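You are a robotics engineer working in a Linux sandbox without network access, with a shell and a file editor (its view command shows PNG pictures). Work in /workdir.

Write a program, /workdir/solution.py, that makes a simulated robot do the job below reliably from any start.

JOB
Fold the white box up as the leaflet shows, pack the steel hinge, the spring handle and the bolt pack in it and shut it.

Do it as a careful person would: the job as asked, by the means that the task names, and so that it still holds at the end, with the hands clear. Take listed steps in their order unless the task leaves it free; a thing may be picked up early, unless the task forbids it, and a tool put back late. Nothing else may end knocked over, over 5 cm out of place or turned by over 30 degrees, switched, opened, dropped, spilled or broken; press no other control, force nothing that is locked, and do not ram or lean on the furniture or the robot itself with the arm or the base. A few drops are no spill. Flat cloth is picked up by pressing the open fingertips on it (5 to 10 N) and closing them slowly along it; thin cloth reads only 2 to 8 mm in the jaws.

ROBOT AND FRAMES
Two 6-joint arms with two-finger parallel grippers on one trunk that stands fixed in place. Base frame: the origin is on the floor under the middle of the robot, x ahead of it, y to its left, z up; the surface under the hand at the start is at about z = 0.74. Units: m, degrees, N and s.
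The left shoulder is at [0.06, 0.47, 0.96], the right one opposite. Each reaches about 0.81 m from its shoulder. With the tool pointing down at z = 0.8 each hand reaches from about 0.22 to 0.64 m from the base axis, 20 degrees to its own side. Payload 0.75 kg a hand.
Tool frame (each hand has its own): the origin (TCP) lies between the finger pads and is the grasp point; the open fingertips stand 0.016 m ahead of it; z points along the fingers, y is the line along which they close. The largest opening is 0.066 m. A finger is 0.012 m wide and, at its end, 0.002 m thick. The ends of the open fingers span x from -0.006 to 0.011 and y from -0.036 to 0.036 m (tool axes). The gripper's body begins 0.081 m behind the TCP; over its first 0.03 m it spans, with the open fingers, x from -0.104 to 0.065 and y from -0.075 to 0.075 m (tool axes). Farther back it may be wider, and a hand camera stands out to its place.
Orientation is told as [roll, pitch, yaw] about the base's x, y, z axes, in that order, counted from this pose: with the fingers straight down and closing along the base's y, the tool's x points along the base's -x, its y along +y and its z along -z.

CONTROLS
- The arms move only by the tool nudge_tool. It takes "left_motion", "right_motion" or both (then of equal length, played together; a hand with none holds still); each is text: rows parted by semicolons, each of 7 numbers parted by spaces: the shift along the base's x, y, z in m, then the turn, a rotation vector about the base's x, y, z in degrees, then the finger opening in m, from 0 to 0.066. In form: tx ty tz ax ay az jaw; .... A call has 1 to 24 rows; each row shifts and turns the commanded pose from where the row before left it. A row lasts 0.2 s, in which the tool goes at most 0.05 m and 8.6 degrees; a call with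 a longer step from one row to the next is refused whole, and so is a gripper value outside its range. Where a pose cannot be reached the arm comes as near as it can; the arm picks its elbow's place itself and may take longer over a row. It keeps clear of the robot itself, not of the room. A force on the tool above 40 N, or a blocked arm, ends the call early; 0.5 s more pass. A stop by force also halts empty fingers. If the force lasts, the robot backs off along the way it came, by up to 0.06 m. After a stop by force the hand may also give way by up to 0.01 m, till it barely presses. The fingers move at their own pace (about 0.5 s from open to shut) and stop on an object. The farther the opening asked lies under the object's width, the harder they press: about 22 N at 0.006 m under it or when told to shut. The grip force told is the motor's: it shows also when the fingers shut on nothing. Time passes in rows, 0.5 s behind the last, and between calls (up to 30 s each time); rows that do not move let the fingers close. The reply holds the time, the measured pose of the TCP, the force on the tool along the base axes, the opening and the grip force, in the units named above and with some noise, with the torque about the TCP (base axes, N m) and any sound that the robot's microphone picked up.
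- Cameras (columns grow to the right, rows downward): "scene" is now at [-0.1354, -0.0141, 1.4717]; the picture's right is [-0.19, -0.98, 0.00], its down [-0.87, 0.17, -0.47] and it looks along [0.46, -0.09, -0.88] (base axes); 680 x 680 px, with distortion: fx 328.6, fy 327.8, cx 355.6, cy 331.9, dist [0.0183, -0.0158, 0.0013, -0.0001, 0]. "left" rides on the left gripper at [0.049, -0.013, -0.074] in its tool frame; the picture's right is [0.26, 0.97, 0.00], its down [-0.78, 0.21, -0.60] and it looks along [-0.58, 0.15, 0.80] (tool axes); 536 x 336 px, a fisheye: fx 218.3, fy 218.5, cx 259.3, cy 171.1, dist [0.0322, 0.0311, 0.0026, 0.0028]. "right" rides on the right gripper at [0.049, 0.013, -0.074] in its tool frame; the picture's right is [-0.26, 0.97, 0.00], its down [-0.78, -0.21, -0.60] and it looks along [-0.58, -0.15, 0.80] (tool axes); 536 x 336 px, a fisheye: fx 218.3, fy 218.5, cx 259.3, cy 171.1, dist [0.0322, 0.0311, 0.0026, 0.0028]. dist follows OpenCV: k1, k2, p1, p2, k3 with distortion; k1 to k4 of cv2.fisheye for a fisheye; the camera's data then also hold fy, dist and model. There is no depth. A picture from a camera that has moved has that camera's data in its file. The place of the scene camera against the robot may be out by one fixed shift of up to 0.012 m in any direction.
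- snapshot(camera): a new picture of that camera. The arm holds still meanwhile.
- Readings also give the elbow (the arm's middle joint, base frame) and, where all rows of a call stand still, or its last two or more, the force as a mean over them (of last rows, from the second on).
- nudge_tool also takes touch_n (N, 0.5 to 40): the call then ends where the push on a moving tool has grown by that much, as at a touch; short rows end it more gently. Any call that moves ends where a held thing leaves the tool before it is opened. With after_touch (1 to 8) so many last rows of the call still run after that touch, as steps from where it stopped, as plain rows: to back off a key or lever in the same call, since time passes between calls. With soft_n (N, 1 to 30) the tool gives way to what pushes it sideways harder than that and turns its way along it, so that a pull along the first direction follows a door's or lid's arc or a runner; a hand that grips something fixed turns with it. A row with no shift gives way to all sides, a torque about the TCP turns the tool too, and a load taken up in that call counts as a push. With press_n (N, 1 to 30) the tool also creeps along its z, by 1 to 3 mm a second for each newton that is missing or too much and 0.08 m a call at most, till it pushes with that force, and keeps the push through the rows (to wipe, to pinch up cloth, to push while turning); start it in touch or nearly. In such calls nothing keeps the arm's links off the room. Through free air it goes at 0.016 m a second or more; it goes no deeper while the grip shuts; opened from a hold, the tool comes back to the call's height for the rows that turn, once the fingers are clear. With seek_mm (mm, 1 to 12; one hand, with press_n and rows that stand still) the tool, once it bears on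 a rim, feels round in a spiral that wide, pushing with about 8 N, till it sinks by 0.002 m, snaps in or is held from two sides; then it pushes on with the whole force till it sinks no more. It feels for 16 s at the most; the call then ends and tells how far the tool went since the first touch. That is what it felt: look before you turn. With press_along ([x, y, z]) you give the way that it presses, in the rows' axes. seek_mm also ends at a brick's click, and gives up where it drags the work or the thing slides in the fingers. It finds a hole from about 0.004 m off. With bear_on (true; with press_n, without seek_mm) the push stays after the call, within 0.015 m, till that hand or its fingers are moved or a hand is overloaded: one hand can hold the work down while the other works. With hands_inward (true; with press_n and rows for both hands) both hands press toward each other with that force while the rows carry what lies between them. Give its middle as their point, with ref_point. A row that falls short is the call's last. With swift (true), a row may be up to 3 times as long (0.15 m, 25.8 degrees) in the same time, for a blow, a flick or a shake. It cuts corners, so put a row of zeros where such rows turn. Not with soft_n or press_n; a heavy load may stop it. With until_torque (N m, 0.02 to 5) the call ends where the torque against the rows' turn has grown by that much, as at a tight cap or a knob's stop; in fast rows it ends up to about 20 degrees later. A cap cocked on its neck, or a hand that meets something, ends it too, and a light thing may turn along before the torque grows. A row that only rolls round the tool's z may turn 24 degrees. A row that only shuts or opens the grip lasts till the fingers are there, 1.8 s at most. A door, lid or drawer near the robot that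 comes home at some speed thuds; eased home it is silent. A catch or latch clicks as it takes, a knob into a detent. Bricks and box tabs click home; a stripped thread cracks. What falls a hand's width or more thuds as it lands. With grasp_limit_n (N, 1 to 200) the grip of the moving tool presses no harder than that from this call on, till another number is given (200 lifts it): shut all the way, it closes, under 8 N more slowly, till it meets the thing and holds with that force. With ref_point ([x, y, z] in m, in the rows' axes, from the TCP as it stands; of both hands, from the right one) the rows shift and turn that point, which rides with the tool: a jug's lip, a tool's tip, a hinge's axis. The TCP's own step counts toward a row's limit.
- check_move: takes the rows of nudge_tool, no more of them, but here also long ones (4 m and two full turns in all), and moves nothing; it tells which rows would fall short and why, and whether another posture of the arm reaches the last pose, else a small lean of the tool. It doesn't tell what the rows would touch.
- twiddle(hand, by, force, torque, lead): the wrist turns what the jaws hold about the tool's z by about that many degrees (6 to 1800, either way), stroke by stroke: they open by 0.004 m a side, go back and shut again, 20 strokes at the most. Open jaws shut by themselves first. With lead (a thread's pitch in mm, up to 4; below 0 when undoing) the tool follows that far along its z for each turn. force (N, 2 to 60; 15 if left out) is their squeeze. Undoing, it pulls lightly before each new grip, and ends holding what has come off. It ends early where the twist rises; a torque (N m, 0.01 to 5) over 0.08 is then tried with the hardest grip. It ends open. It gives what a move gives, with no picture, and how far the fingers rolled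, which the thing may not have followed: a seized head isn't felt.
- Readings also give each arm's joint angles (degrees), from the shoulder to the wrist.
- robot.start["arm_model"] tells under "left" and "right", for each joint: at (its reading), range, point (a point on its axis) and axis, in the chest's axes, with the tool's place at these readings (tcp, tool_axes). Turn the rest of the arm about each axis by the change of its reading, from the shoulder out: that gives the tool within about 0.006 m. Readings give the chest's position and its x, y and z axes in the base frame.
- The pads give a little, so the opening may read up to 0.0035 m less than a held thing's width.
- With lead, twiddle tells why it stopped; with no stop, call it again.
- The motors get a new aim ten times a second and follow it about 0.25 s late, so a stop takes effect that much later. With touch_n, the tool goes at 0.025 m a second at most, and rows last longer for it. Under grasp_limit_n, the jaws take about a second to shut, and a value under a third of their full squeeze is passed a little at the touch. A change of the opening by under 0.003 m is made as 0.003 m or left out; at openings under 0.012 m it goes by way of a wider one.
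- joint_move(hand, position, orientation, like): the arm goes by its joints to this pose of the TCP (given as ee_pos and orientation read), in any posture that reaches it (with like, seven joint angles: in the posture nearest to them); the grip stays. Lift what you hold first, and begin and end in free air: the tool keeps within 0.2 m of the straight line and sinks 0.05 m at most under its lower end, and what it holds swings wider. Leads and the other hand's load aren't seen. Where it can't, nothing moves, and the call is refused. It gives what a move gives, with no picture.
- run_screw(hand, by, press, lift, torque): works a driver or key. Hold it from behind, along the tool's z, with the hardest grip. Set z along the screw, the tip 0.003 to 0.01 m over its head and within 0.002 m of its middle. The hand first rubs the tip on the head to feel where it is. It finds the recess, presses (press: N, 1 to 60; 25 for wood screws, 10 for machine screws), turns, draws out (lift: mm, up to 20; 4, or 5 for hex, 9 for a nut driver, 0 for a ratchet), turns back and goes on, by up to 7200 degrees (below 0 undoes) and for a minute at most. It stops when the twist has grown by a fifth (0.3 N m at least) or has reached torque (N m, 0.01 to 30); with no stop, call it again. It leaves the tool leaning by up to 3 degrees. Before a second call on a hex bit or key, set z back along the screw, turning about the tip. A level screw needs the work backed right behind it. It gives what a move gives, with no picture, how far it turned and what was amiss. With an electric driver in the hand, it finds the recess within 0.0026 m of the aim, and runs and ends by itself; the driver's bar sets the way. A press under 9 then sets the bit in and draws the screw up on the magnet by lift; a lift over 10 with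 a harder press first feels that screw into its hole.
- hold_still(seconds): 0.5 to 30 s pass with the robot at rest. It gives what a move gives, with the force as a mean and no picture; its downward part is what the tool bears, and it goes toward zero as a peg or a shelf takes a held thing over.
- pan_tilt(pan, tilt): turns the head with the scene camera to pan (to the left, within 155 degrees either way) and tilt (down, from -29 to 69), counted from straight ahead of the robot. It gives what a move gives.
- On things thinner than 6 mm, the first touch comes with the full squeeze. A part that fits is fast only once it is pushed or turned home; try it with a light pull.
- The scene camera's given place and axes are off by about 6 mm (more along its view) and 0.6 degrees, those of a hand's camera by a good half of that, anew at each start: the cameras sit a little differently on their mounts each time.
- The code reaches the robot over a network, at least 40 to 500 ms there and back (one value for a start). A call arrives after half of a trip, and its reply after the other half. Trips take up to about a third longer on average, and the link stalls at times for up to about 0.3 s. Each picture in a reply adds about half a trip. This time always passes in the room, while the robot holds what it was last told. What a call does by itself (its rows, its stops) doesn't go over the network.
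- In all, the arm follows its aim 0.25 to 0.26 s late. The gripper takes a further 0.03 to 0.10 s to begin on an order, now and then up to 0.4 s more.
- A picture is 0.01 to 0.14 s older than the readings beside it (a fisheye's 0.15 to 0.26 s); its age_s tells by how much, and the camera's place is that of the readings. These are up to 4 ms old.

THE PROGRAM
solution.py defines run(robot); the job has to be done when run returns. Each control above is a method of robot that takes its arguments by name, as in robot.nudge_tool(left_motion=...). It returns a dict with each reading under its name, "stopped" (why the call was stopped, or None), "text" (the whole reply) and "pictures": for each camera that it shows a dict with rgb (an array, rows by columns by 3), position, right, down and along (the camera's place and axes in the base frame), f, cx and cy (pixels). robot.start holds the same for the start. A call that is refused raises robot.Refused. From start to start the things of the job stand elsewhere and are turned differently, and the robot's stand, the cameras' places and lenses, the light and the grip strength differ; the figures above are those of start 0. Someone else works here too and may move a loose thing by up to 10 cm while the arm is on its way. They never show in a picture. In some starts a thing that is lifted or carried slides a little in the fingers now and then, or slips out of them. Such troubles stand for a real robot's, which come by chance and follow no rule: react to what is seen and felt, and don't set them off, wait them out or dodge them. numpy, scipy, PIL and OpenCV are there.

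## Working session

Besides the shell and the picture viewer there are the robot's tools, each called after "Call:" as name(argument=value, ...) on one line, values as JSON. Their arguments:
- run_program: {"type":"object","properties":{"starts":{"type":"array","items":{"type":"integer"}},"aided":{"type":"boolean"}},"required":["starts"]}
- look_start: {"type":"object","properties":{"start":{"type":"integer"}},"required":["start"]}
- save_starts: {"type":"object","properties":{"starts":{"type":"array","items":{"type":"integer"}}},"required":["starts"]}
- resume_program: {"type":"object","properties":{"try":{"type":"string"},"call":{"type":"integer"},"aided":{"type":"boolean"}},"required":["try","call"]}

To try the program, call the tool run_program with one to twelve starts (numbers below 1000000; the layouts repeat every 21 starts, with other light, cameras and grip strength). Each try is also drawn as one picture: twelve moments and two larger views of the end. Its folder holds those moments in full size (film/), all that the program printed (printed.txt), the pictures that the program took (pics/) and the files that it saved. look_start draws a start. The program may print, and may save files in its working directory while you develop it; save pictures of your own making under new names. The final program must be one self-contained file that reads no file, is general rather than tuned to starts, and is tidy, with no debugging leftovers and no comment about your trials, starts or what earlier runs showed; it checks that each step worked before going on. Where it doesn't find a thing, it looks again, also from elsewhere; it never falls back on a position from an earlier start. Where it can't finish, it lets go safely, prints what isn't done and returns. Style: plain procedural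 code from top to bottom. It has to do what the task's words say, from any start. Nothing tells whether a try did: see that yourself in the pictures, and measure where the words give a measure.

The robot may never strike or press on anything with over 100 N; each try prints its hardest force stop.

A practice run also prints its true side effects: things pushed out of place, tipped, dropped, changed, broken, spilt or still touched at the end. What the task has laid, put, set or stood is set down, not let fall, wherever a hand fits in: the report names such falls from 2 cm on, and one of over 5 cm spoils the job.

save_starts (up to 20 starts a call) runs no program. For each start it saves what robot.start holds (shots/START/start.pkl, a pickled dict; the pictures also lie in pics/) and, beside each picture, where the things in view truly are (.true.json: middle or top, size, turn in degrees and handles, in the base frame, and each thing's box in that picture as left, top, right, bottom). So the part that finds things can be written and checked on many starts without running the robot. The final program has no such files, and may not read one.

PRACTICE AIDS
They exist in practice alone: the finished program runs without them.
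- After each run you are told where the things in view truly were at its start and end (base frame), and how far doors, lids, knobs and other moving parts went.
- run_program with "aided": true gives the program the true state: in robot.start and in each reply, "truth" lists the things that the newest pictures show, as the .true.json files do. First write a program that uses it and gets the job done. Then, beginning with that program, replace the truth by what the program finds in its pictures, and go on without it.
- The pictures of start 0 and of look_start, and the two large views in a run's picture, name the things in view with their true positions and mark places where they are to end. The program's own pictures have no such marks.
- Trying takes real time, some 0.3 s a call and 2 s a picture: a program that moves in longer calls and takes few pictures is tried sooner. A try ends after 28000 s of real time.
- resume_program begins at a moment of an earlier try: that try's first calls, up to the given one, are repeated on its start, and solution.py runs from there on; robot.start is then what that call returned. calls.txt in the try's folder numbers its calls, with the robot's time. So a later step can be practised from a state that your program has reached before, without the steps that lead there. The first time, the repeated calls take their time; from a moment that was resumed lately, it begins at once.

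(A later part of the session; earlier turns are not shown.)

```bash
cd /workdir; ls; ls dev; ls runs | tail -30; wc -l dev/*.py | tail -50
```

```text
__pycache__
dev
pics
runs
shots
solution.py
start0
a_kin.py
an1.py
an2.py
an3.py
an4.py
an5.py
an6.py
an7.py
an8.py
b_see.py
c_job.py
cam.py
core.py
d_fold.py
dbg.py
dbg2.py
dry.py
e1.py
e2.py
e3.py
e4.py
e5.py
e6.py
e6_full.py
ed.py
fit0.py
g1.py
g2.py
g3.py
g4.py
g5.py
g6.py
geo.py
kin.py
lay.py
lg.py
lib0.py
m.png
m0.png
m1.png
mk.py
mk.sh
mk2.py
mont.py
opt.py
t1.py
t10.py
t11.py
t11b.py
t12.py
t13.py
t14.py
t15.py
t16.py
t17.py
t18.py
t19.py
t2.py
t20.py
t21.py
t22.py
t23.py
t24.py
t25.py
t26.py
t27.py
t28.py
t29.py
t3.py
t30.py
t31.py
t32.py
t33.py
t34.py
t35.py
t4.py
t5.py
t6.py
t7.py
t8.py
t9.py
tb.py
tr.sh
v1.py
v2.py
x1.py
x_views.py
z_run.py
066_start16
067_start9
068_start19
069_start11
069_start18
069_start4
069_start8
070_start111
070_start133
070_start157
070_start180
070_start21
070_start43
070_start65
070_start87
071_start87
072_start111
072_start120
072_start133
072_start142
072_start164
072_start187
072_start209
072_start26
072_start51
072_start76
072_start98
073_start120
074_start120
075_start98
    13 dev/lay.py
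    11 dev/lg.py
    13 dev/lib0.py
    11 dev/mk.py
    19 dev/mk2.py
    18 dev/mont.py
    31 dev/opt.py
    14 dev/t1.py
    13 dev/t10.py
    16 dev/t11.py
    16 dev/t11b.py
    20 dev/t12.py
    19 dev/t13.py
    11 dev/t14.py
     8 dev/t15.py
     8 dev/t16.py
     5 dev/t17.py
     7 dev/t18.py
    12 dev/t19.py
    10 dev/t2.py
    12 dev/t20.py
    10 dev/t21.py
     9 dev/t22.py
    13 dev/t23.py
    10 dev/t24.py
    10 dev/t25.py
     9 dev/t26.py
    17 dev/t27.py
     9 dev/t28.py
    11 dev/t29.py
    40 dev/t3.py
    10 dev/t30.py
    30 dev/t31.py
     9 dev/t32.py
    16 dev/t33.py
    19 dev/t34.py
     6 dev/t35.py
    10 dev/t4.py
    12 dev/t5.py
    17 dev/t6.py
     9 dev/t7.py
    20 dev/t8.py
    20 dev/t9.py
    23 dev/tb.py
    14 dev/v1.py
    10 dev/v2.py
    10 dev/x1.py
     8 dev/x_views.py
    51 dev/z_run.py
  3877 total
```

```bash
cd /workdir/dev; cat a_kin.py
```

```text
"""Fold a flat roll-front mailer box with two arms, pack three parts in it and shut it.

Places on the box are in mm, in its own axes: x toward the front wall, y toward the near side, z up.
Places on the table are in m, as (along, across): along its near edge and away from that edge.
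A pose is (TCP, tool axes, finger opening).
"""
import re
from itertools import chain, product

import cv2
import numpy as np
from scipy.ndimage import map_coordinates
from scipy.optimize import least_squares
from scipy.spatial import cKDTree
from scipy.spatial.distance import cdist
from scipy.spatial.transform import Rotation

HANDS = ('left', 'right')
SHOULDER = {'left': np.array([0.06, 0.47, 0.96]), 'right': np.array([0.06, -0.47, 0.96])}
UPPER_ARM, FOREARM, WRIST, TIP = 0.306, 0.300, 0.200, 0.016
ELBOW_CRANK, SHOULDER_END = 11.31, 69.7
OPEN = 66
TABLE = 0.74
DECK_FRONT, DECK_TOP = 0.18, 0.833
FINGERS_DOWN = np.diag([-1.0, 1.0, -1.0])
DOWN = [0, 0, -1]
UP = np.array([0, 0, 1.0])

# Degrees by which the soft joints trail their command and rest beyond it.
FRICTION = np.array([0.07, 0.80, 0.45, 0.25, 0.30, 0.15])
SAG = {'left': np.array([0, 1.15, 0.8, 0, 0.05, 0]), 'right': np.array([0, 0.85, 0.25, 0, 0.1, 0])}

# The robot, its latest reply, and all that has been measured so far.
S = {}


# ---------------------------------------------------------------- geometry and kinematics

def cos(deg):
    return np.cos(np.radians(deg))


def sin(deg):
    return np.sin(np.radians(deg))


def heading_of(v):
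    return np.degrees(np.arctan2(v[1], v[0]))


def wrap(deg, period=360):
    return (deg + period / 2) % period - period / 2


def unit(v):
    return v / np.linalg.norm(v, axis=-1, keepdims=True)


def rot(axis, deg):
    x, y, z = axis
    cross = np.array([[0, -z, y], [z, 0, -x], [-y, x, 0]])
    return np.eye(3) + sin(deg) * cross + (1 - cos(deg)) * cross @ cross


def rx(deg):
    c, s = cos(deg), sin(deg)
    return np.array([[1, 0, 0], [0, c, -s], [0, s, c]])


def ry(deg):
    c, s = cos(deg), sin(deg)
    return np.array([[c, 0, s], [0, 1, 0], [-s, 0, c]])


def rz(deg):
    c, s = cos(deg), sin(deg)
    return np.array([[c, -s, 0], [s, c, 0], [0, 0, 1]])


def on_table(along, across, height=0.0):
    """Base coordinates of places on the table, which stands at 45 degrees to the robot."""
    return np.stack(np.broadcast_arrays((along + across) * cos(45), (along - across) * cos(45), TABLE + height), -1)


def table_place(point):
    return (point[..., 0] + point[..., 1]) * cos(45), (point[..., 0] - point[..., 1]) * cos(45)


def links(hand, q):
    """Elbow, wrist, tool axes, and the axes of the four joints that gravity loads."""
    side = 1 if hand == 'right' else -1
    waist = rz(side * q[0])
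    elbow = SHOULDER[hand] + UPPER_ARM * waist @ ry(q[1] + ELBOW_CRANK)[:, 2]
    forearm = waist @ ry(q[1] + q[2] - 90) @ rx(side * q[3])
    flange = forearm @ ry(q[4]) @ rx(side * q[5])
    axes = np.array([waist[:, 1], waist[:, 1], side * forearm[:, 0], forearm[:, 1]])
    return elbow, elbow + FOREARM * forearm[:, 0], flange[:, ::-1] * [-1, 1, 1], axes


def forward(hand, q):
    _, wrist, axes, _ = links(hand, q)
    return wrist + WRIST * axes[:, 2], axes


def inverse(hand, tcp, axes):
    side = 1 if hand == 'right' else -1
    wrist = tcp - WRIST * axes[:, 2] - SHOULDER[hand]
    far = min(np.linalg.norm(wrist), UPPER_ARM + FOREARM - 1e-4)
    at_shoulder = np.degrees(np.arccos((UPPER_ARM ** 2 + far ** 2 - FOREARM ** 2) / (2 * UPPER_ARM * far)))
    at_elbow = np.degrees(np.arccos((UPPER_ARM ** 2 + FOREARM ** 2 - far ** 2) / (2 * UPPER_ARM * FOREARM)))
    upper = heading_of((wrist[2], np.hypot(*wrist[:2]))) - at_shoulder
    m = (rz(heading_of(wrist)) @ ry(upper + 90 - at_elbow)).T @ (axes[:, ::-1] * [1, 1, -1])
    return np.array([side * heading_of(wrist), upper - ELBOW_CRANK, 180 + ELBOW_CRANK - at_elbow,
                     side * heading_of((-m[2, 0], m[1, 0])), np.degrees(np.arccos(np.clip(m[0, 0], -1, 1))),
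                     side * heading_of((m[0, 2], m[0, 1]))])


def gravity(hand, q):
    """The torque (N m) of the arm's own weight on its second to fifth joints."""
    elbow, wrist, axes, joint_axes = links(hand, q)
    shoulder = SHOULDER[hand]
    grip = 8.8 * 0.08 * axes[:, 2]
    fore = grip + (8.8 + 7.8 / 2) * (wrist - elbow)
    upper = fore + (8.8 + 7.8 + 7.8 / 2) * (elbow - shoulder)
    levers = np.array([upper, fore, grip, grip])
    return levers[:, 0] * joint_axes[:, 1] - levers[:, 1] * joint_axes[:, 0]


def joint_error(errors, load):
    """True less read joint angles, from an arm's offsets and its give under that load."""
    return errors[:6] + np.r_[0, errors[6:10] * load, 0]


def reading(hand):
    axes = Rotation.from_euler('xyz', S['reply'][hand + '_orientation'], degrees=True).as_matrix() @ FINGERS_DOWN
    return np.array(S['reply'][hand + '_ee_pos'], float), axes


def opening(hand):
    return 1000 * S['reply'][hand + '_opening']


def true_joints(hand):
    q = inverse(hand, *reading(hand))
    return q + joint_error(S['errors'][hand], gravity(hand, q))


def actual(hand):
    return forward(hand, true_joints(hand))


def ease(hand, pose):
    """How far (in mm, or their like in degrees) a pose lies inside what the arm does well."""
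    q = inverse(hand, *pose[:2])
    far = np.linalg.norm(pose[0] - WRIST * pose[1][:, 2] - SHOULDER[hand])
    return min(1000 * (UPPER_ARM + FOREARM - far), 2 * (SHOULDER_END - 0.7 - q[1]), 120 - abs(q[3]), 2 * (q[4] - 12), 2 * (118 - q[4]),
               168 - abs(q[5]))


def balls(hand, q, jaw):
    """Middles and radii of balls that cover the gripper and the forearm."""
    elbow, wrist, axes, _ = links(hand, q)
    finger = ((1, 12, 4), (5, -5, 8), (9, -25, 12), (14, -45, 16), (18, -65, 20))
    parts = [(0, side * (jaw / 2 + out), z, radius) for side in (-1, 1) for out, z, radius in finger]
    parts += [(0, y, -97, 22) for y in (-55, -28, 0, 28, 55)]
    parts += [(52, 13 if hand == 'right' else -13, -81, 23), (30, 0, -90, 12), (-80, 0, -110, 30),
              (-50, 0, -130, 20), (0, 0, -130, 30), (0, 0, -165, 30), (0, 0, -200, 35)]
    parts = np.array(parts) / 1000
    middles = wrist + (parts[:, :3] + WRIST * UP) @ axes.T
    return np.r_[middles, np.linspace(wrist, elbow, 11)[1:]], np.r_[parts[:, 3], [0.035] * 10]


# ---------------------------------------------------------------- poses

def tool_axes(toward, lean, closing):
    """Fingers that lean with their tips toward a heading and, before leaning, close along another."""
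    return rot((sin(toward), -cos(toward), 0), lean) @ rz(closing - 90) @ FINGERS_DOWN


def tips_at(point, axes, jaw):
    return point - TIP * axes[:, 2], axes, jaw


def box_point(point):
    middle, heading = S['box']
    return middle + np.asarray(point, float) @ rz(heading).T / 1000


def in_box_axes(point):
    middle, heading = S['box']
    return (point - middle) @ rz(heading) * 1000


def at(x, y, z, lean, closing, jaw=0, finger=0):
    """The fingertips' middle, or the tip on one side of the tool's y, at a place on the box."""
    heading = S['box'][1]
    axes = tool_axes(heading + heading_of(lean), np.hypot(*lean), heading + closing)
    return tips_at(box_point((x, y, z)) - finger * jaw / 2000 * axes[:, 1], axes, jaw)


def pointing(point, along, closing, jaw=0):
    """The fingertips at a place on the box, pointing and closing along two directions in its axes."""
    return tips_at(box_point(point), rz(S['box'][1]) @ np.c_[np.cross(closing, along), closing, along], jaw)


def shifted(pose, by):
    return (pose[0] + rz(S['box'][1]) @ by / 1000,) + pose[1:]


def swung(pose, point, axis, deg):
    """The pose swung about a line of the box."""
    pivot, turn = box_point(point), rot(rz(S['box'][1]) @ axis, deg)
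    return pivot + turn @ (pose[0] - pivot), turn @ pose[1], pose[2]


def between(a, b, part):
    turn = Rotation.from_matrix(b[1] @ a[1].T).as_rotvec()
    return a[0] + (b[0] - a[0]) * part, Rotation.from_rotvec(turn * part).as_matrix() @ a[1], b[2]


def steps_between(a, b, step, turn):
    angle = np.degrees(Rotation.from_matrix(b[1] @ a[1].T).magnitude())
    return max(1, int(np.ceil(max(1000 * np.linalg.norm(b[0] - a[0]) / step, angle / turn) - 1e-6)))


# ---------------------------------------------------------------- motion

def command(hand, pose):
    """What to tell the arm so that it truly comes to the pose."""
    q = inverse(hand, *pose[:2])
    q = q - joint_error(S['errors'][hand], gravity(hand, q)) - SAG[hand] + FRICTION * S['way'][hand]
    q[1] = min(q[1], SHOULDER_END)
    return forward(hand, q) + (pose[2],)


def take_stock(hand):
    """Go on from where the arm is, as it does itself after a stop."""
    S['told'][hand] = reading(hand) + (S['aim'][hand][2],)
    S['aim'][hand] = actual(hand) + (S['aim'][hand][2],)


def settle(hand):
    """In free air, command a pose outright, so that the rows again count from a known one."""
    tcp, axes = actual(hand)
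    S['way'][hand] = np.zeros(6)
    S['aim'][hand] = tcp + 0.003 * UP, axes, S['aim'][hand][2]
    told = S['told'][hand] = command(hand, S['aim'][hand])
    angles = Rotation.from_matrix(told[1] @ FINGERS_DOWN).as_euler('xyz', degrees=True)
    S['reply'] = S['robot'].joint_move(hand=hand, position=told[0].tolist(), orientation=angles.tolist(),
                                       like=list(S['reply'][hand + '_joint angles']))


def plan_rows(paths, step, turn):
    """The commands, row by row, that lead the hands along their paths, each with its waypoint's number."""
    rows, before = [], {hand: S['told'][hand] for hand in paths}
    for k in range(max(map(len, paths.values()))):
        legs = {hand: (S['aim'][hand], path[min(k, len(path) - 1)]) for hand, path in paths.items()}
        count = max(steps_between(a, b, step, turn) for a, b in legs.values())
        for i in range(1, count + 1):
            after = {}
            for hand, (a, b) in legs.items():
                pose = between(a, b, i / count)
                travel = inverse(hand, *pose[:2]) - inverse(hand, *S['aim'][hand][:2])
                S['way'][hand] = np.clip(S['way'][hand] + travel / 0.15, -1, 1)
                S['aim'][hand] = pose
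                after[hand] = command(hand, pose)
            parts = max(steps_between(before[hand], after[hand], 49, 8.5) for hand in paths)
            rows += [(k, {hand: between(before[hand], after[hand], j / parts) for hand in paths})
                     for j in range(1, parts + 1)]
            before = after
    return rows


def row_text(hand, pose):
    tcp, axes, _ = S['told'][hand]
    S['told'][hand] = pose
    turn = Rotation.from_matrix(pose[1] @ axes.T).as_rotvec(degrees=True)
    return ' '.join('%.6f' % v for v in (*(pose[0] - tcp), *turn, pose[2] / 1000))


def move(left=None, right=None, step=30, turn=7, rest=0, **options):
    """Lead one hand or both to a pose, or through a list of poses, by step mm and turn degrees a row."""
    paths = {hand: path if isinstance(path, list) else [path] for hand, path in zip(HANDS, (left, right)) if path}
    rows = plan_rows(paths, step, turn)
    rows += rows[-1:] * rest
    for first in range(0, len(rows), 24):
        batch = rows[first:first + 24]
        motions = {hand + '_motion': '; '.join(row_text(hand, row[hand]) for _, row in batch) for hand in paths}
        reply = S['reply'] = S['robot'].nudge_tool(**motions, **options)
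        S['heard'] += re.findall(r'heard: (.*)', reply['text'])
        ended = re.search(r'(stopped in|out of reach.*?) row (\d+)', reply['text'])
        if not reply['stopped'] and not ended:
            continue
        for hand in paths:
            take_stock(hand)
        if reply['stopped'] and 'left the tool' not in reply['text']:
            raise RuntimeError(reply['stopped'])
        done = batch[min(int(ended.group(2)), len(batch)) - 1][0]
        remaining = {hand: path[min(done, len(path) - 1):] for hand, path in paths.items()}
        if not reply['stopped']:
            if any(np.linalg.norm(path[0][0] - actual(hand)[0]) > 0.02 for hand, path in remaining.items()):
                raise RuntimeError('a pose was out of reach')
            remaining = {hand: path[1:] for hand, path in remaining.items()}
        if any(remaining.values()):
            move(**remaining, step=step, turn=turn, rest=rest, **options)
        return


def go(**goals):
    """Travel evenly in the joints, and no lower than the line between both ends."""
    paths = {}
    for hand, goal in goals.items():
        start = S['aim'][hand]
        q0, q1 = inverse(hand, *start[:2]), inverse(hand, *goal[:2])
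        paths[hand] = []
        for part in np.linspace(0, 1, int(np.abs(q1 - q0).max() / 15) + 2)[1:-1]:
            tcp, axes = forward(hand, q0 + (q1 - q0) * part)
            tcp[2] = max(tcp[2], start[0][2] + (goal[0][2] - start[0][2]) * part)
            paths[hand].append((tcp, axes, goal[2]))
        paths[hand].append(goal)
    move(**paths, step=40, turn=8)


def move_hand(hand, path, **options):
    move(**{hand: path}, **options)


def set_jaw(hand, jaw):
    move_hand(hand, S['aim'][hand][:2] + (jaw,), rest=3 if jaw == 0 else 2)


def servo(hand, path):
    """Follow a path against a light load, making up for the arm's give."""
    extra, most = np.zeros(3), np.array([0.012, 0.012, 0.005])
    for pose in path:
        move_hand(hand, (pose[0] + extra,) + pose[1:], step=6)
        lag = pose[0] - actual(hand)[0]
        if np.linalg.norm(lag) > 0.024:
            raise RuntimeError('the hand is held up')
        extra = np.clip(extra + 0.7 * lag, -most, most)


def wait(seconds):
    S['reply'] = S['robot'].hold_still(seconds=seconds)


def feel_down(hand, path, force=2):
    """Follow a path to a little above a surface, then sink till the hand bears on it."""
    move_hand(hand, path, step=12)
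    move_hand(hand, path[-1], rest=10, press_n=force, press_along=DOWN)


def hold_down(hand, pose, force):
    """From above, press the fingertips on the card at the pose and keep up the push; the card creeps along with them."""
    move_hand(hand, [shifted(pose, 20 * UP), pose], step=12)
    before = actual(hand)[0]
    move_hand(hand, pose, rest=3, press_n=force, press_along=DOWN, bear_on=True)
    S['box'] = S['box'][0] + 0.8 * (actual(hand)[0] - before) * (1, 1, 0), S['box'][1]


def lift_off(hand, by):
    move_hand(hand, shifted(S['aim'][hand], by), step=15)
    settle(hand)
```

```bash
cd /workdir/dev; cat b_see.py
```

```text
# ---------------------------------------------------------------- the box's shape

def strip(x0, y0, x1, y1):
    return [(x0, -y0), (x1, -y1), (x1, y1), (x0, y0)]


def list_panels():
    """For each panel: what it hangs on, a point of that crease, the way out from it, its outline when flat."""
    tab = [(191.5, 31), (194.5, 33), (194.5, 62), (191.5, 64), (191.5, 82), (141.5, 82)]
    panels = {
        'base': (None, (0, 0), (1, 0), strip(-81.5, 86.5, 81.5, 86.5)),
        'front wall': ('base', (81.5, 0), (1, 0), strip(81.5, 86.5, 134.5, 86.5)),
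        'wall top': ('front wall', (134.5, 0), (1, 0), strip(134.5, 84.5, 141.5, 84.5)),
        'inner wall': ('wall top', (141.5, 0), (1, 0), [(x, -y) for x, y in tab[::-1]] + tab),
        'back wall': ('base', (-81.5, 0), (-1, 0), strip(-81.5, 86.5, -134.5, 86.5)),
        'lid': ('back wall', (-134.5, 0), (-1, 0), strip(-134.5, 82.5, -287.5, 82.5)),
        'flap': ('lid', (-287.5, 0), (-1, 0), strip(-287.5, 80, -331.5, 68))}
    ear = np.array([(78.3, 89.5), (136.8, 89.5), (136.8, 128), (118, 138), (78.3, 138)])
    wall = np.array([(78.3, 86.5), (78.3, 139.5), (-78.3, 139.5), (-78.3, 86.5)])
    wing = np.array([(-140, 82.5), (-146, 100), (-165, 116), (-190, 127), (-264, 127), (-283, 82.5)])
    for side, sy in SIDES.items():
        panels[side + ' side'] = ('base', (0, 86.5 * sy), (0, sy), wall * (1, sy))
        panels[side + ' wing'] = ('lid', (0, 82.5 * sy), (0, sy), wing * (1, sy))
        for end, sx in ENDS.items():
            panels[f'{side} {end} ear'] = (side + ' side', (78.3 * sx, 0), (sx, 0), ear * (sx, sy))
    return panels


def draw_blank():
    """The flat blank in half millimetres, each panel by its number from 1 on."""
    sheet = np.zeros((600, 1120), np.uint8)
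    for number, outline in OUTLINES:
        cv2.fillPoly(sheet, [np.round((outline + SHEET_ORIGIN) * 2).astype(np.int32)], number + 1)
    for slot in SLOTS:
        cv2.fillPoly(sheet, [np.round((slot + SHEET_ORIGIN) * 2).astype(np.int32)], 0)
    return sheet


def panel_at(points):
    column, row = np.moveaxis(np.clip((points[..., :2] + SHEET_ORIGIN) * 2 + 0.5, 0, (1119, 599)).astype(int), -1, 0)
    return SHEET[row, column].astype(int) - 1


def sample_edges():
    """Points along all edges: their panel, place on the flat blank, way out, and whether the edge is a cut."""
    samples = []
    for number, outline in OUTLINES + [(0, slot) for slot in SLOTS]:
        for a, b in zip(outline, np.roll(outline, -1, 0)):
            length = np.linalg.norm(b - a)
            out = np.array([b[1] - a[1], a[0] - b[0]]) / length
            for part in (np.arange(length // 7) + 0.5) / max(length // 7, 1):
                point = a + (b - a) * part
                way = out if panel_at(point - 1.2 * out) == number else -out
                samples.append((number, (*point, 1.5), (*way, 0), panel_at(point + 1.2 * way) < 0))
    return [np.array(column) for column in zip(*samples)]


SIDES = {'near': 1, 'far': -1}
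ENDS = {'front': 1, 'back': -1}
PANELS = list_panels()
NUMBER = {name: number for number, name in enumerate(PANELS)}
ALL_PANELS = range(len(PANELS))
OUTLINES = [(NUMBER[name], np.array(panel[3], float)) for name, panel in PANELS.items()]
SLOTS = [np.array([(72.3, 29.5), (76.8, 29.5), (76.8, 65.5), (72.3, 65.5)]) * (1, sy) for sy in (1, -1)]
SHEET_ORIGIN = np.array([350, 150])
SHEET = draw_blank()
EDGE_PANEL, EDGE_POINT, EDGE_OUT, EDGE_CUT = sample_edges()


def panel_frames(frame, folds):
    """Turn and shift that take each panel from the flat blank (mm) to the base frame (mm)."""
    turns, shifts = [frame[1]], [1000 * frame[0]]
    for name, (parent, crease, out, _) in list(PANELS.items())[1:]:
        fold, crease = rot((out[1], -out[0], 0), folds[name]), np.array([*crease, 1.5])
        turns.append(turns[NUMBER[parent]] @ fold)
        shifts.append(shifts[NUMBER[parent]] + turns[NUMBER[parent]] @ (crease - fold @ crease))
    return np.array(turns), np.array(shifts)


def placed(frames, panel, flat):
    return (np.einsum('...ij,...j->...i', frames[0][panel], flat) + frames[1][panel]) / 1000


def first_hit(frames, eye, points):
    """How far beyond each point (mm; negative before it) the line of sight first meets the card."""
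    turns, shifts = frames
    start = np.einsum('kji,kj->ki', turns, 1000 * eye - shifts)[:, None]
    rays = 1000 * (points - eye) @ turns
    part = (1.5 - start[..., 2]) / (rays[..., 2] + 1e-9)
    hit = (panel_at(start + part[..., None] * rays) == np.arange(len(turns))[:, None]) & (part > 0)
    return (np.where(hit, part, np.inf).min(0) - 1) * np.linalg.norm(rays[0], axis=1)


def hanging_on(names):
    """The numbers of these panels and of all that hang on them."""
    names = set(names)
    for name, panel in PANELS.items():
        if panel[0] in names:
            names.add(name)
    return [NUMBER[name] for name in names]


def level_frame(box):
    return box[0], rz(box[1])


# ---------------------------------------------------------------- pictures

def corrected(axes, eye, errors):
    return Rotation.from_rotvec(errors[:3], degrees=True).as_matrix() @ axes, eye + errors[3:] / 1000


def camera_place(view, errors):
    """A camera's axes (as rows) and place, given the errors of its arm and its mount."""
    camera = view['camera']
    if camera == 'scene':
        return corrected(*S['mount'][camera], errors)
    tcp, tool = forward(camera, view['joints'] + joint_error(errors, view['load']))
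    axes, eye = corrected(*S['mount'][camera], errors[10:])
    return axes @ tool.T, tcp + tool @ eye


def project(view, points, place=None):
    axes, eye = place or view['place']
    x, y, z = np.moveaxis((points - eye) @ axes.T, -1, 0)
    k = view['dist']
    if view['model'] == 'fisheye':
        off_axis = np.hypot(x, y) + 1e-9
        angle = np.arctan2(off_axis, z)
        scale = angle * np.polyval([k[3], k[2], k[1], k[0], 1], angle ** 2) / off_axis
        u, v = x * scale, y * scale
    else:
        x, y = x / z, y / z
        r2 = np.minimum(x * x + y * y, 3)
        scale = np.polyval([k[4], k[1], k[0], 1], r2)
        u = x * scale + 2 * k[2] * x * y + k[3] * (r2 + 2 * x * x)
        v = y * scale + 2 * k[3] * x * y + k[2] * (r2 + 2 * y * y)
    return np.stack([u * view['f'] + view['cx'], v * view['fy'] + view['cy']], -1)


def sample(image, pixels):
    return map_coordinates(image, [pixels[..., 1], pixels[..., 0]], order=1, output=np.float32)


def robot_mask(view):
    """The pixels of the scene camera that the arms or the robot's deck may cover."""
    mask = np.zeros(view['rgb'].shape[:2], np.uint8)
    for hand in HANDS:
        middles, radii = balls(hand, true_joints(hand), opening(hand))
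        sizes = view['f'] * (radii + 0.008) / ((middles - view['place'][1]) @ view['place'][0][2])
        for pixel, size in zip(project(view, middles), sizes):
            cv2.circle(mask, tuple(int(v) for v in pixel), int(size + 1), 1, -1)
    deck = [(DECK_FRONT + 0.008, y, DECK_TOP) for y in np.linspace(-0.7, 0.5, 9)] + [(0, 0.5, DECK_TOP), (0, -0.7, DECK_TOP)]
    return cv2.fillPoly(mask, [project(view, np.array(deck)).astype(np.int32)], 1) > 0


def finger_mask(view):
    """The pixels of a hand's camera that show the robot or lie outside its lens's circle."""
    rows, columns = np.indices(view['dark'].shape)
    _, blobs = cv2.connectedComponents(cv2.morphologyEx(view['dark'].astype(np.uint8), cv2.MORPH_OPEN, disc(5)))
    rim = np.hypot(columns - view['cx'], rows - view['cy']) > 245
    joined = np.isin(blobs, np.r_[blobs[rim], blobs[0], blobs[-1]]) & (blobs > 0)
    return rim | (cv2.dilate(joined.astype(np.uint8), disc(7)) > 0)


def wood_colour(view, colour):
    """The table's colour in this camera, from the brownest part of where the table is."""
    pixels = project(view, on_table(*np.mgrid[0:0.6:0.006, 0.23:0.6:0.006]))
    seen = np.stack([sample(colour[..., k], pixels).ravel() for k in range(3)], -1)
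    seen = seen[seen[:, 0] > 0.4 * np.percentile(seen[:, 0], 90)]
    tint = np.log(seen[:, 2] / seen[:, 0])
    return np.median(seen[np.abs(tint - np.percentile(tint, 20)) < 0.12], 0)


def interpret(picture, camera):
    """The picture with its camera's place and with maps of what its pixels show."""
    view = dict(picture, camera=camera, rgb=np.asarray(picture['rgb']))
    if camera != 'scene':
        view['joints'] = inverse(camera, *reading(camera))
        view['load'] = gravity(camera, view['joints'])
    view['place'] = camera_place(view, S['errors'][camera])
    colour = cv2.GaussianBlur(view['rgb'].astype(np.float32), (0, 0), 0.8) + 4
    if camera not in S['wood']:
        S['wood'][camera] = wood_colour(view, colour)
    red, green, blue = np.moveaxis(np.log(colour / S['wood'][camera]), -1, 0)
    view['tint'] = blue - red
    view['blue'] = cv2.GaussianBlur(view['rgb'][..., 2].astype(np.float32), (0, 0), 0.5) + 4
    view['card'] = (view['tint'] > 0.2) & (blue > (-0.1 if camera == 'scene' else 0.4))
    view['yellow'] = (view['tint'] < -0.24) & (green > -0.4)
    view['wood'] = (np.abs(view['tint']) < 0.2) & (red > -0.7)
    view['dark'] = (red < -0.35) & (view['tint'] > 0.12) | (red < -0.9)
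    view['clear'] = ~(robot_mask(view) if camera == 'scene' else finger_mask(view))
    return view


def take(camera):
    return interpret(S['robot'].snapshot(camera=camera)['pictures'][camera], camera)


def strongest_fall(image, pixels, normals, window, allowed):
    """Along each normal, the allowed place where the image falls most, and whether it is a distinct one."""
    offsets = np.arange(-window - 0.5, window + 0.6, 0.5)
    line = pixels[:, None] + offsets[:, None] * normals[:, None]
    inside, outside = sample(image, line - normals[:, None]), sample(image, line + normals[:, None])
    fall = inside - outside
    peak = (fall[:, 1:-1] >= fall[:, :-2]) & (fall[:, 1:-1] > fall[:, 2:]) & (fall > 0.07 * (inside + outside))[:, 1:-1]
    peak &= allowed(line - 2 * normals[:, None], line + 2 * normals[:, None])[:, 1:-1]
    best = 1 + (peak * fall[:, 1:-1] * (2 - np.abs(offsets[1:-1]) / window)).argmax(1)
    before, top, after = (fall[np.arange(len(best)), best + k] for k in (-1, 0, 1))
    fine = 0.25 * (before - after) / np.minimum(before - 2 * top + after, -1e-6)
    return pixels + (offsets[best] + fine)[:, None] * normals, peak.any(1)


def level_plane(middle, reach, cell, height):
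    offsets = np.arange(-reach, reach + 1, cell) / 1000
    return np.stack(np.broadcast_arrays(middle[0] + offsets, middle[1] + offsets[:, None], TABLE + height / 1000), -1)


def disc(size):
    return cv2.getStructuringElement(cv2.MORPH_ELLIPSE, (int(size) | 1,) * 2)


def best_match(plane, marks, cell, shapes, rim_share):
    """Where in the plane and at which heading a shape best covers the marks and its rim doesn't, and how well (up to 1)."""
    best = (-np.inf,)
    for heading, polygons in shapes:
        half = int((max(np.abs(polygon).max() for polygon in polygons) + 14) / cell)
        fine = np.zeros((6 * half + 3,) * 2, np.uint8)
        for polygon in polygons:
            cv2.fillPoly(fine, [np.round(8 * (3 * (polygon / cell + half) + 1)).astype(np.int32)], 1, shift=3)
        body = cv2.resize(fine.astype(np.float32), (2 * half + 1,) * 2, interpolation=cv2.INTER_AREA)
        rim = cv2.dilate(body, disc(24 / cell)) - body
        pattern = (1 - rim_share) * body / body.sum() - rim_share * rim / rim.sum()
        scores = cv2.matchTemplate(np.pad(marks.astype(np.float32), half), pattern, cv2.TM_CCORR)
        _, score, _, (i, j) = cv2.minMaxLoc(scores)
        best = max(best, (score, plane[j, i, 0], plane[j, i, 1], heading))
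    return (np.array([best[1], best[2], TABLE]), best[3]), best[0]


def shadow(eye, points, middle, height):
    """Points as seen from the eye on a level plane, in mm from a place in that plane."""
    part = (eye[2] - TABLE - height / 1000) / np.maximum(eye[2] - points[:, 2:], 0.02)
    return 1000 * (eye + (points - eye) * part - middle)[:, :2]


# ---------------------------------------------------------------- finding the box

def seek_box(view, box, reach, turn, rim_share=0.4):
    """The box's rough place within reach mm and turn degrees of a guess."""
    shapes = []
    for heading in box[1] + np.arange(-turn, turn + 1, 2.5):
        frames = panel_frames((box[0], rz(heading)), S['folds'])
        corners = [placed(frames, number, np.c_[outline, np.full(len(outline), 1.5)]) for number, outline in OUTLINES]
        shapes.append((heading, [shadow(view['place'][1], points, box[0], 2) for points in corners]))
    plane = level_plane(box[0], reach + 340, 4, 2)
    marks = sample((2.0 * view['card'] - 1) * view['clear'], project(view, plane))
    along, across = table_place(plane)
    return best_match(plane, marks * (across < 0.64) * (along < S['end']), 4, shapes, rim_share)[0]


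def visible_edges(view, frames, panels):
    """The edge points of these panels that the view shows, and whether card lies behind them."""
    eye = view['place'][1]
    chosen = np.isin(EDGE_PANEL, panels)
    panel, flat, cut = EDGE_PANEL[chosen], EDGE_POINT[chosen], EDGE_CUT[chosen]
    out, face = np.einsum('nij,nj->ni', frames[0][panel], EDGE_OUT[chosen]), frames[0][panel][..., 2]
    middle = placed(frames, panel, flat)
    sight = middle - eye
    across = unit(np.cross(np.cross(out, face), sight))
    probe = across * np.sign((across * out).sum(1, keepdims=True)) * np.linalg.norm(sight, axis=1)[:, None] / view['f']
    flat = flat - 1.5 * UP * np.sign((sight * face).sum(1, keepdims=True))
    point = placed(frames, panel, flat)
    pixel = project(view, point)
    normal = unit(project(view, point + probe) - pixel)
    hits = first_hit(frames, eye, np.concatenate([middle + k * probe for k in (0, -2.5, 1.2, 2.5)])).reshape(4, -1)
    backed = np.isfinite(hits[2:]).any(0)
    lined = cut & ((out * unit(sight)).sum(1) < -0.35)
    shown = (hits[0] > -7) & np.isfinite(hits[1]) & (lined | ~backed) & (sample(view['clear'], pixel) > 0.99)
    return panel[shown], flat[shown], pixel[shown], normal[shown], backed[shown]


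def match_outline(view, frames, panels, window):
    """Points of the box's outline, each with the card's edge next to it in the picture; also how many were sought."""
    def card_ends(inner, outer):
        return (sample(view['card'], inner) > 0.5) & (sample(~view['card'] & view['clear'], outer) > 0.5)

    panel, flat, pixel, normal, backed = visible_edges(view, frames, panels)
    target, found = strongest_fall(view['blue'], pixel, normal, window, card_ends)
    found &= ~backed
    return (panel[found], flat[found], target[found], normal[found]), np.count_nonzero(~backed)


def misses(view, frames, matches, place=None):
    panel, flat, target, normal = matches
    return ((project(view, placed(frames, panel, flat), place) - target) * normal).sum(1)


def fit_box(view, box, panels, free=(), windows=(5, 3, 2), level=True):
    """Draw the model onto the picture's edges. Gives the place, the folds, the edges that fit, and their share."""
    def state(x):
        tilt = Rotation.from_rotvec(x[3:6], degrees=True).as_matrix()
        folds = {**S['folds'], **{name: S['folds'][name] + change for name, change in zip(free, x[6:])}}
        return (box[0] + x[:3] / 1000, tilt @ rz(box[1])), folds

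    doubt = np.array(([30, 30, 0.01, 0.01, 0.01, 10] if level else [30, 30, 30, 10, 10, 10]) + [20] * len(free))
    x = np.zeros(len(doubt))
    for window in windows:
        matches, sought = match_outline(view, panel_frames(*state(x)), panels, window)
        x = least_squares(lambda x: np.r_[misses(view, panel_frames(*state(x)), matches), x / doubt], x,
                          loss='cauchy', f_scale=window / 4, x_scale=doubt, max_nfev=15).x
    good = np.abs(misses(view, panel_frames(*state(x)), matches)) < 1
    found = np.r_[box[0][:2] + x[:2] / 1000, TABLE], box[1] + x[5]
    return found, state(x)[1], tuple(part[good] for part in matches), good.sum() / max(sought, 30)


def edge_evidence(view, folds):
    """How much more speaks for than against the box's edges lying where these folds put them.

    Against other card, a cut edge shows as a line of its brown core.
    """
    _, _, pixel, normal, backed = visible_edges(view, panel_frames(level_frame(S['box']), folds), ALL_PANELS)
    across = pixel + np.array([-2, -1, 0, 0.7, 1.4, 2.7])[:, None, None] * normal
    tint, blue = sample(view['tint'], across), sample(view['blue'], across)
    card = sample(view['card'], across)
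    line = card[5] * ((tint[0] + tint[5]) / 2 - tint[2:5].min(0)) / 0.08
    step = np.maximum((tint[1] - tint[4]) / 0.35, np.log(blue[1] / (blue[4] + 1e-3) + 1e-3) / 0.9)
    return (card[0] * np.where(backed, 3 * np.clip(line, 0, 1), 2 * np.clip(step, 0, 1)) - 1 - 0.4 * backed).sum()


def scan_folds(view, ranges):
    """The angles, out of a range for each named fold, that best suit the view."""
    grid = np.stack(np.meshgrid(*ranges.values()), -1).reshape(-1, len(ranges))
    scores = [edge_evidence(view, {**S['folds'], **dict(zip(ranges, angles))}) for angles in grid]
    return dict(zip(ranges, grid[np.argmax(scores)].astype(float)))


# ---------------------------------------------------------------- calibration on the flat blank

# The outline of an open fingertip as the hand's camera sees it, in tool axes (mm).
FINGERTIP = np.array([(11.5, 42.9, 0), (9.1, 33.3, 16), (-0.9, 33, 15.3), (-6.3, 34.4, 0)])

# How far off these are apt to be: joints (degrees), their give (degrees per N m), a camera's axes and place (mm).
ARM_DOUBT = np.array([1.5, 1.5, 1.5, 2.5, 2.5, 2.5, 0.1, 0.25, 2, 2, 0.35, 0.35, 0.35, 4, 4, 4])
SCENE_DOUBT = np.array([0.6, 0.6, 0.6, 8, 8, 8])


def finger_misses(hand, matches, errors):
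    view, points, target, normal = matches
    return ((project(view, points, corrected(*S['mount'][hand], errors)) - target) * normal).sum(1)


def match_fingers(hand, views):
    """The open fingertips' outline, found where all of a hand's pictures are dark."""
    image = np.max([cv2.GaussianBlur(view['rgb'][..., 0].astype(np.float32), (0, 0), 0.6) for view in views], 0) + 4
    lines = [np.linspace(a, b, 8)[1:-1] for a, b in zip(FINGERTIP, FINGERTIP[1:])]
    lines = np.array([line * (1, side, 1) for side in (1, -1) for line in lines]) / 1000
    points, shift = lines.reshape(-1, 3), np.zeros(3)
    for window in (20, 12, 6, 3, 2):
        place = corrected(*S['mount'][hand], np.r_[0, 0, 0, shift])
        pixel = project(views[0], lines, place)
        normal = unit(pixel[:, -1] - pixel[:, 0])[:, ::-1] * (1, -1)
        inward = pixel.reshape(2, -1, 2).mean(1).repeat(3, 0) - pixel.mean(1)
        normal = (normal * np.sign((normal * inward).sum(1, keepdims=True))).repeat(6, 0)
        target, found = strongest_fall(image, pixel.reshape(-1, 2), normal, window,
                                       lambda bright, dark: sample(image, bright) > 1.6 * sample(image, dark))
        matches = views[0], points[found], target[found], normal[found]
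        shift = least_squares(lambda x: np.r_[finger_misses(hand, matches, np.r_[0, 0, 0, x]), x / 6], shift,
                              loss='cauchy', f_scale=window / 4).x
    return matches


def match_blank(view):
    """The flat blank's edges in a view whose camera may be well off its given place; None if they don't fit."""
    for tilt in sorted(product((0, -5, 5), repeat=2), key=np.linalg.norm):
        tilted = dict(view, place=corrected(*view['place'], np.r_[tilt, 0, 0, 0, 0]))
        box = seek_box(tilted, S['box'], 50, 10)
        _, _, matches, share = fit_box(tilted, box, ALL_PANELS, windows=(22, 14, 8, 4, 2, 2), level=False)
        if share > 0.6 and len(matches[0]) > 40:
            return matches
    return None


def calibrate():
    """Fit the errors of arms and cameras, and the blank's place in each survey, to all the surveys' pictures."""
    surveys = S['surveys']
    fingers = {hand: match_fingers(hand, [view for _, seen in surveys for view, _ in seen if view['camera'] == hand])
               for hand in HANDS}

    def state(x):
        places = [(box[0] + (dx / 1000, dy / 1000, 0), box[1] + turn)
                  for (box, _), (dx, dy, turn) in zip(surveys, x[38:].reshape(-1, 3))]
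        return {'left': x[:16], 'right': x[16:32], 'scene': x[32:38]}, places

    def residuals(x):
        errors, places = state(x)
        parts = [x / doubt] + [finger_misses(hand, fingers[hand], errors[hand][10:]) for hand in HANDS]
        for (middle, heading), (_, seen) in zip(places, surveys):
            for view, (_, flat, target, normal) in seen:
                place = camera_place(view, errors[view['camera']])
                pixel = project(view, middle + flat @ rz(heading).T / 1000, place)
                parts.append(((pixel - target) * normal).sum(1) * (1.5 if view['camera'] == 'scene' else 0.4))
        return np.concatenate(parts)

    doubt = np.r_[ARM_DOUBT, ARM_DOUBT, SCENE_DOUBT, [40, 40, 5] * len(surveys)]
    x = least_squares(residuals, np.zeros(len(doubt)), loss='soft_l1', x_scale=doubt, max_nfev=25).x
    S['errors'], places = state(x)
    S['box'] = places[-1]


# ---------------------------------------------------------------- finding the table and the parts

# For each part: its length and width, and the height of its outline (mm).
PARTS = {'spring handle': (100, 24, 22), 'steel hinge': (70, 50, 7), 'bolt pack': (55, 40, 20)}
TABLE_THICKNESS = 0.025


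def measure_table(view):
    """How far across the table's near edge lies, and how far along its end."""
    along, across = np.mgrid[0.2:0.85:0.002, 0.1:0.6:0.002]
    top = sample(view['wood'], project(view, on_table(along, across))) > 0.5
    side = sample(view['wood'], project(view, on_table(along, across, -TABLE_THICKNESS))) > 0.5
    top, side = (cv2.morphologyEx(wood.astype(np.uint8), cv2.MORPH_OPEN, np.ones((7, 7))) for wood in (top, side))
    if side[50:200].any(1).mean() < 0.5:
        raise RuntimeError('the table is not in sight')
    S['edge'] = np.percentile(across[0][side[50:200].argmax(1)][side[50:200].any(1)], 35)
    S['end'] = np.median(along[-1, 0] - 0.002 * top[::-1, 70:].argmax(0))


def part_corners(name, place):
    length, width, height = PARTS[name]
    corners = [(x * length, y * width, z * height) for x in (-0.5, 0, 0.5) for y in (-0.5, 0.5) for z in (0, 1)]
    return place[0] + np.array(corners) @ rz(place[1]).T / 1000


def part_marks(view, name, plane, cell, on_card):
    """From 1 where the plane looks like that part to -1 where it doesn't; 0 where the view can't tell."""
    def blobs(marks, gaps, size=0):
        marks = cv2.morphologyEx(np.float32(marks), cv2.MORPH_CLOSE, disc(gaps / cell))
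        return cv2.morphologyEx(marks, cv2.MORPH_OPEN, disc(size / cell))

    pixels = project(view, plane)
    dark, yellow, blue = (sample(view[key], pixels) for key in ('dark', 'yellow', 'blue'))
    card = first_hit(panel_frames(level_frame(S['box']), S['folds']), view['place'][1], plane.reshape(-1, 3))
    card = card.reshape(plane.shape[:2])
    if name != 'spring handle':
        marks = blobs(yellow, 14) if name == 'bolt pack' else blobs(dark, 8)
        marks, known = marks - blobs(marks, 0, 80), card > -8
    elif on_card:
        marks = blobs(blue < 0.65 * cv2.dilate(blue, disc(20 / cell)), 9)
        known = (card > -8) & np.isfinite(card) & (cv2.dilate(blobs(dark + yellow, 8, 32), disc(8 / cell)) < 0.5)
    else:
        marks = blobs(sample(view['tint'] > 0.17, pixels), 5)
        marks, known = marks - blobs(marks, 0, 38), cv2.erode(np.uint8(np.isinf(card)), disc(10 / cell))
    along, across = table_place(plane)
    return (2 * marks - 1) * known * sample(view['clear'], pixels) * (across > S['edge'] - 0.04) * (across < 0.66) * (along < S['end'])


def seek_part(view, name, near, reach):
    """A part's middle and the heading of its long axis within about reach mm of a place; None if it isn't there."""
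    height, best = PARTS[name][2] / 2, (0.5, None)
    for on_card in (False, True) if name == 'spring handle' else (False,):
        found = near, 0.0
        for cell, headings, around in ((3, np.arange(0, 180, 9), reach), (1.2, np.arange(-9, 10, 1.5), 10)):
            shapes = []
            for heading in found[1] + headings:
                outline = shadow(view['place'][1], part_corners(name, (found[0], heading)), found[0], height)
                # Only the middle of the shiny handle stands out, for its flanks mirror what it lies on.
                if name == 'spring handle':
                    outline = np.array(strip(-42, 9, 42, 9) if on_card else strip(-48, 7, 48, 7)) @ rz(heading)[:2, :2].T
                shapes.append((heading, [cv2.convexHull(outline.astype(np.float32))[:, 0]]))
            plane = level_plane(found[0], around + 70, cell, height)
            found, score = best_match(plane, part_marks(view, name, plane, cell, on_card), cell, shapes, 0.4)
        best = max(best, (score, found), key=lambda match: match[0])
    return best[1]
```

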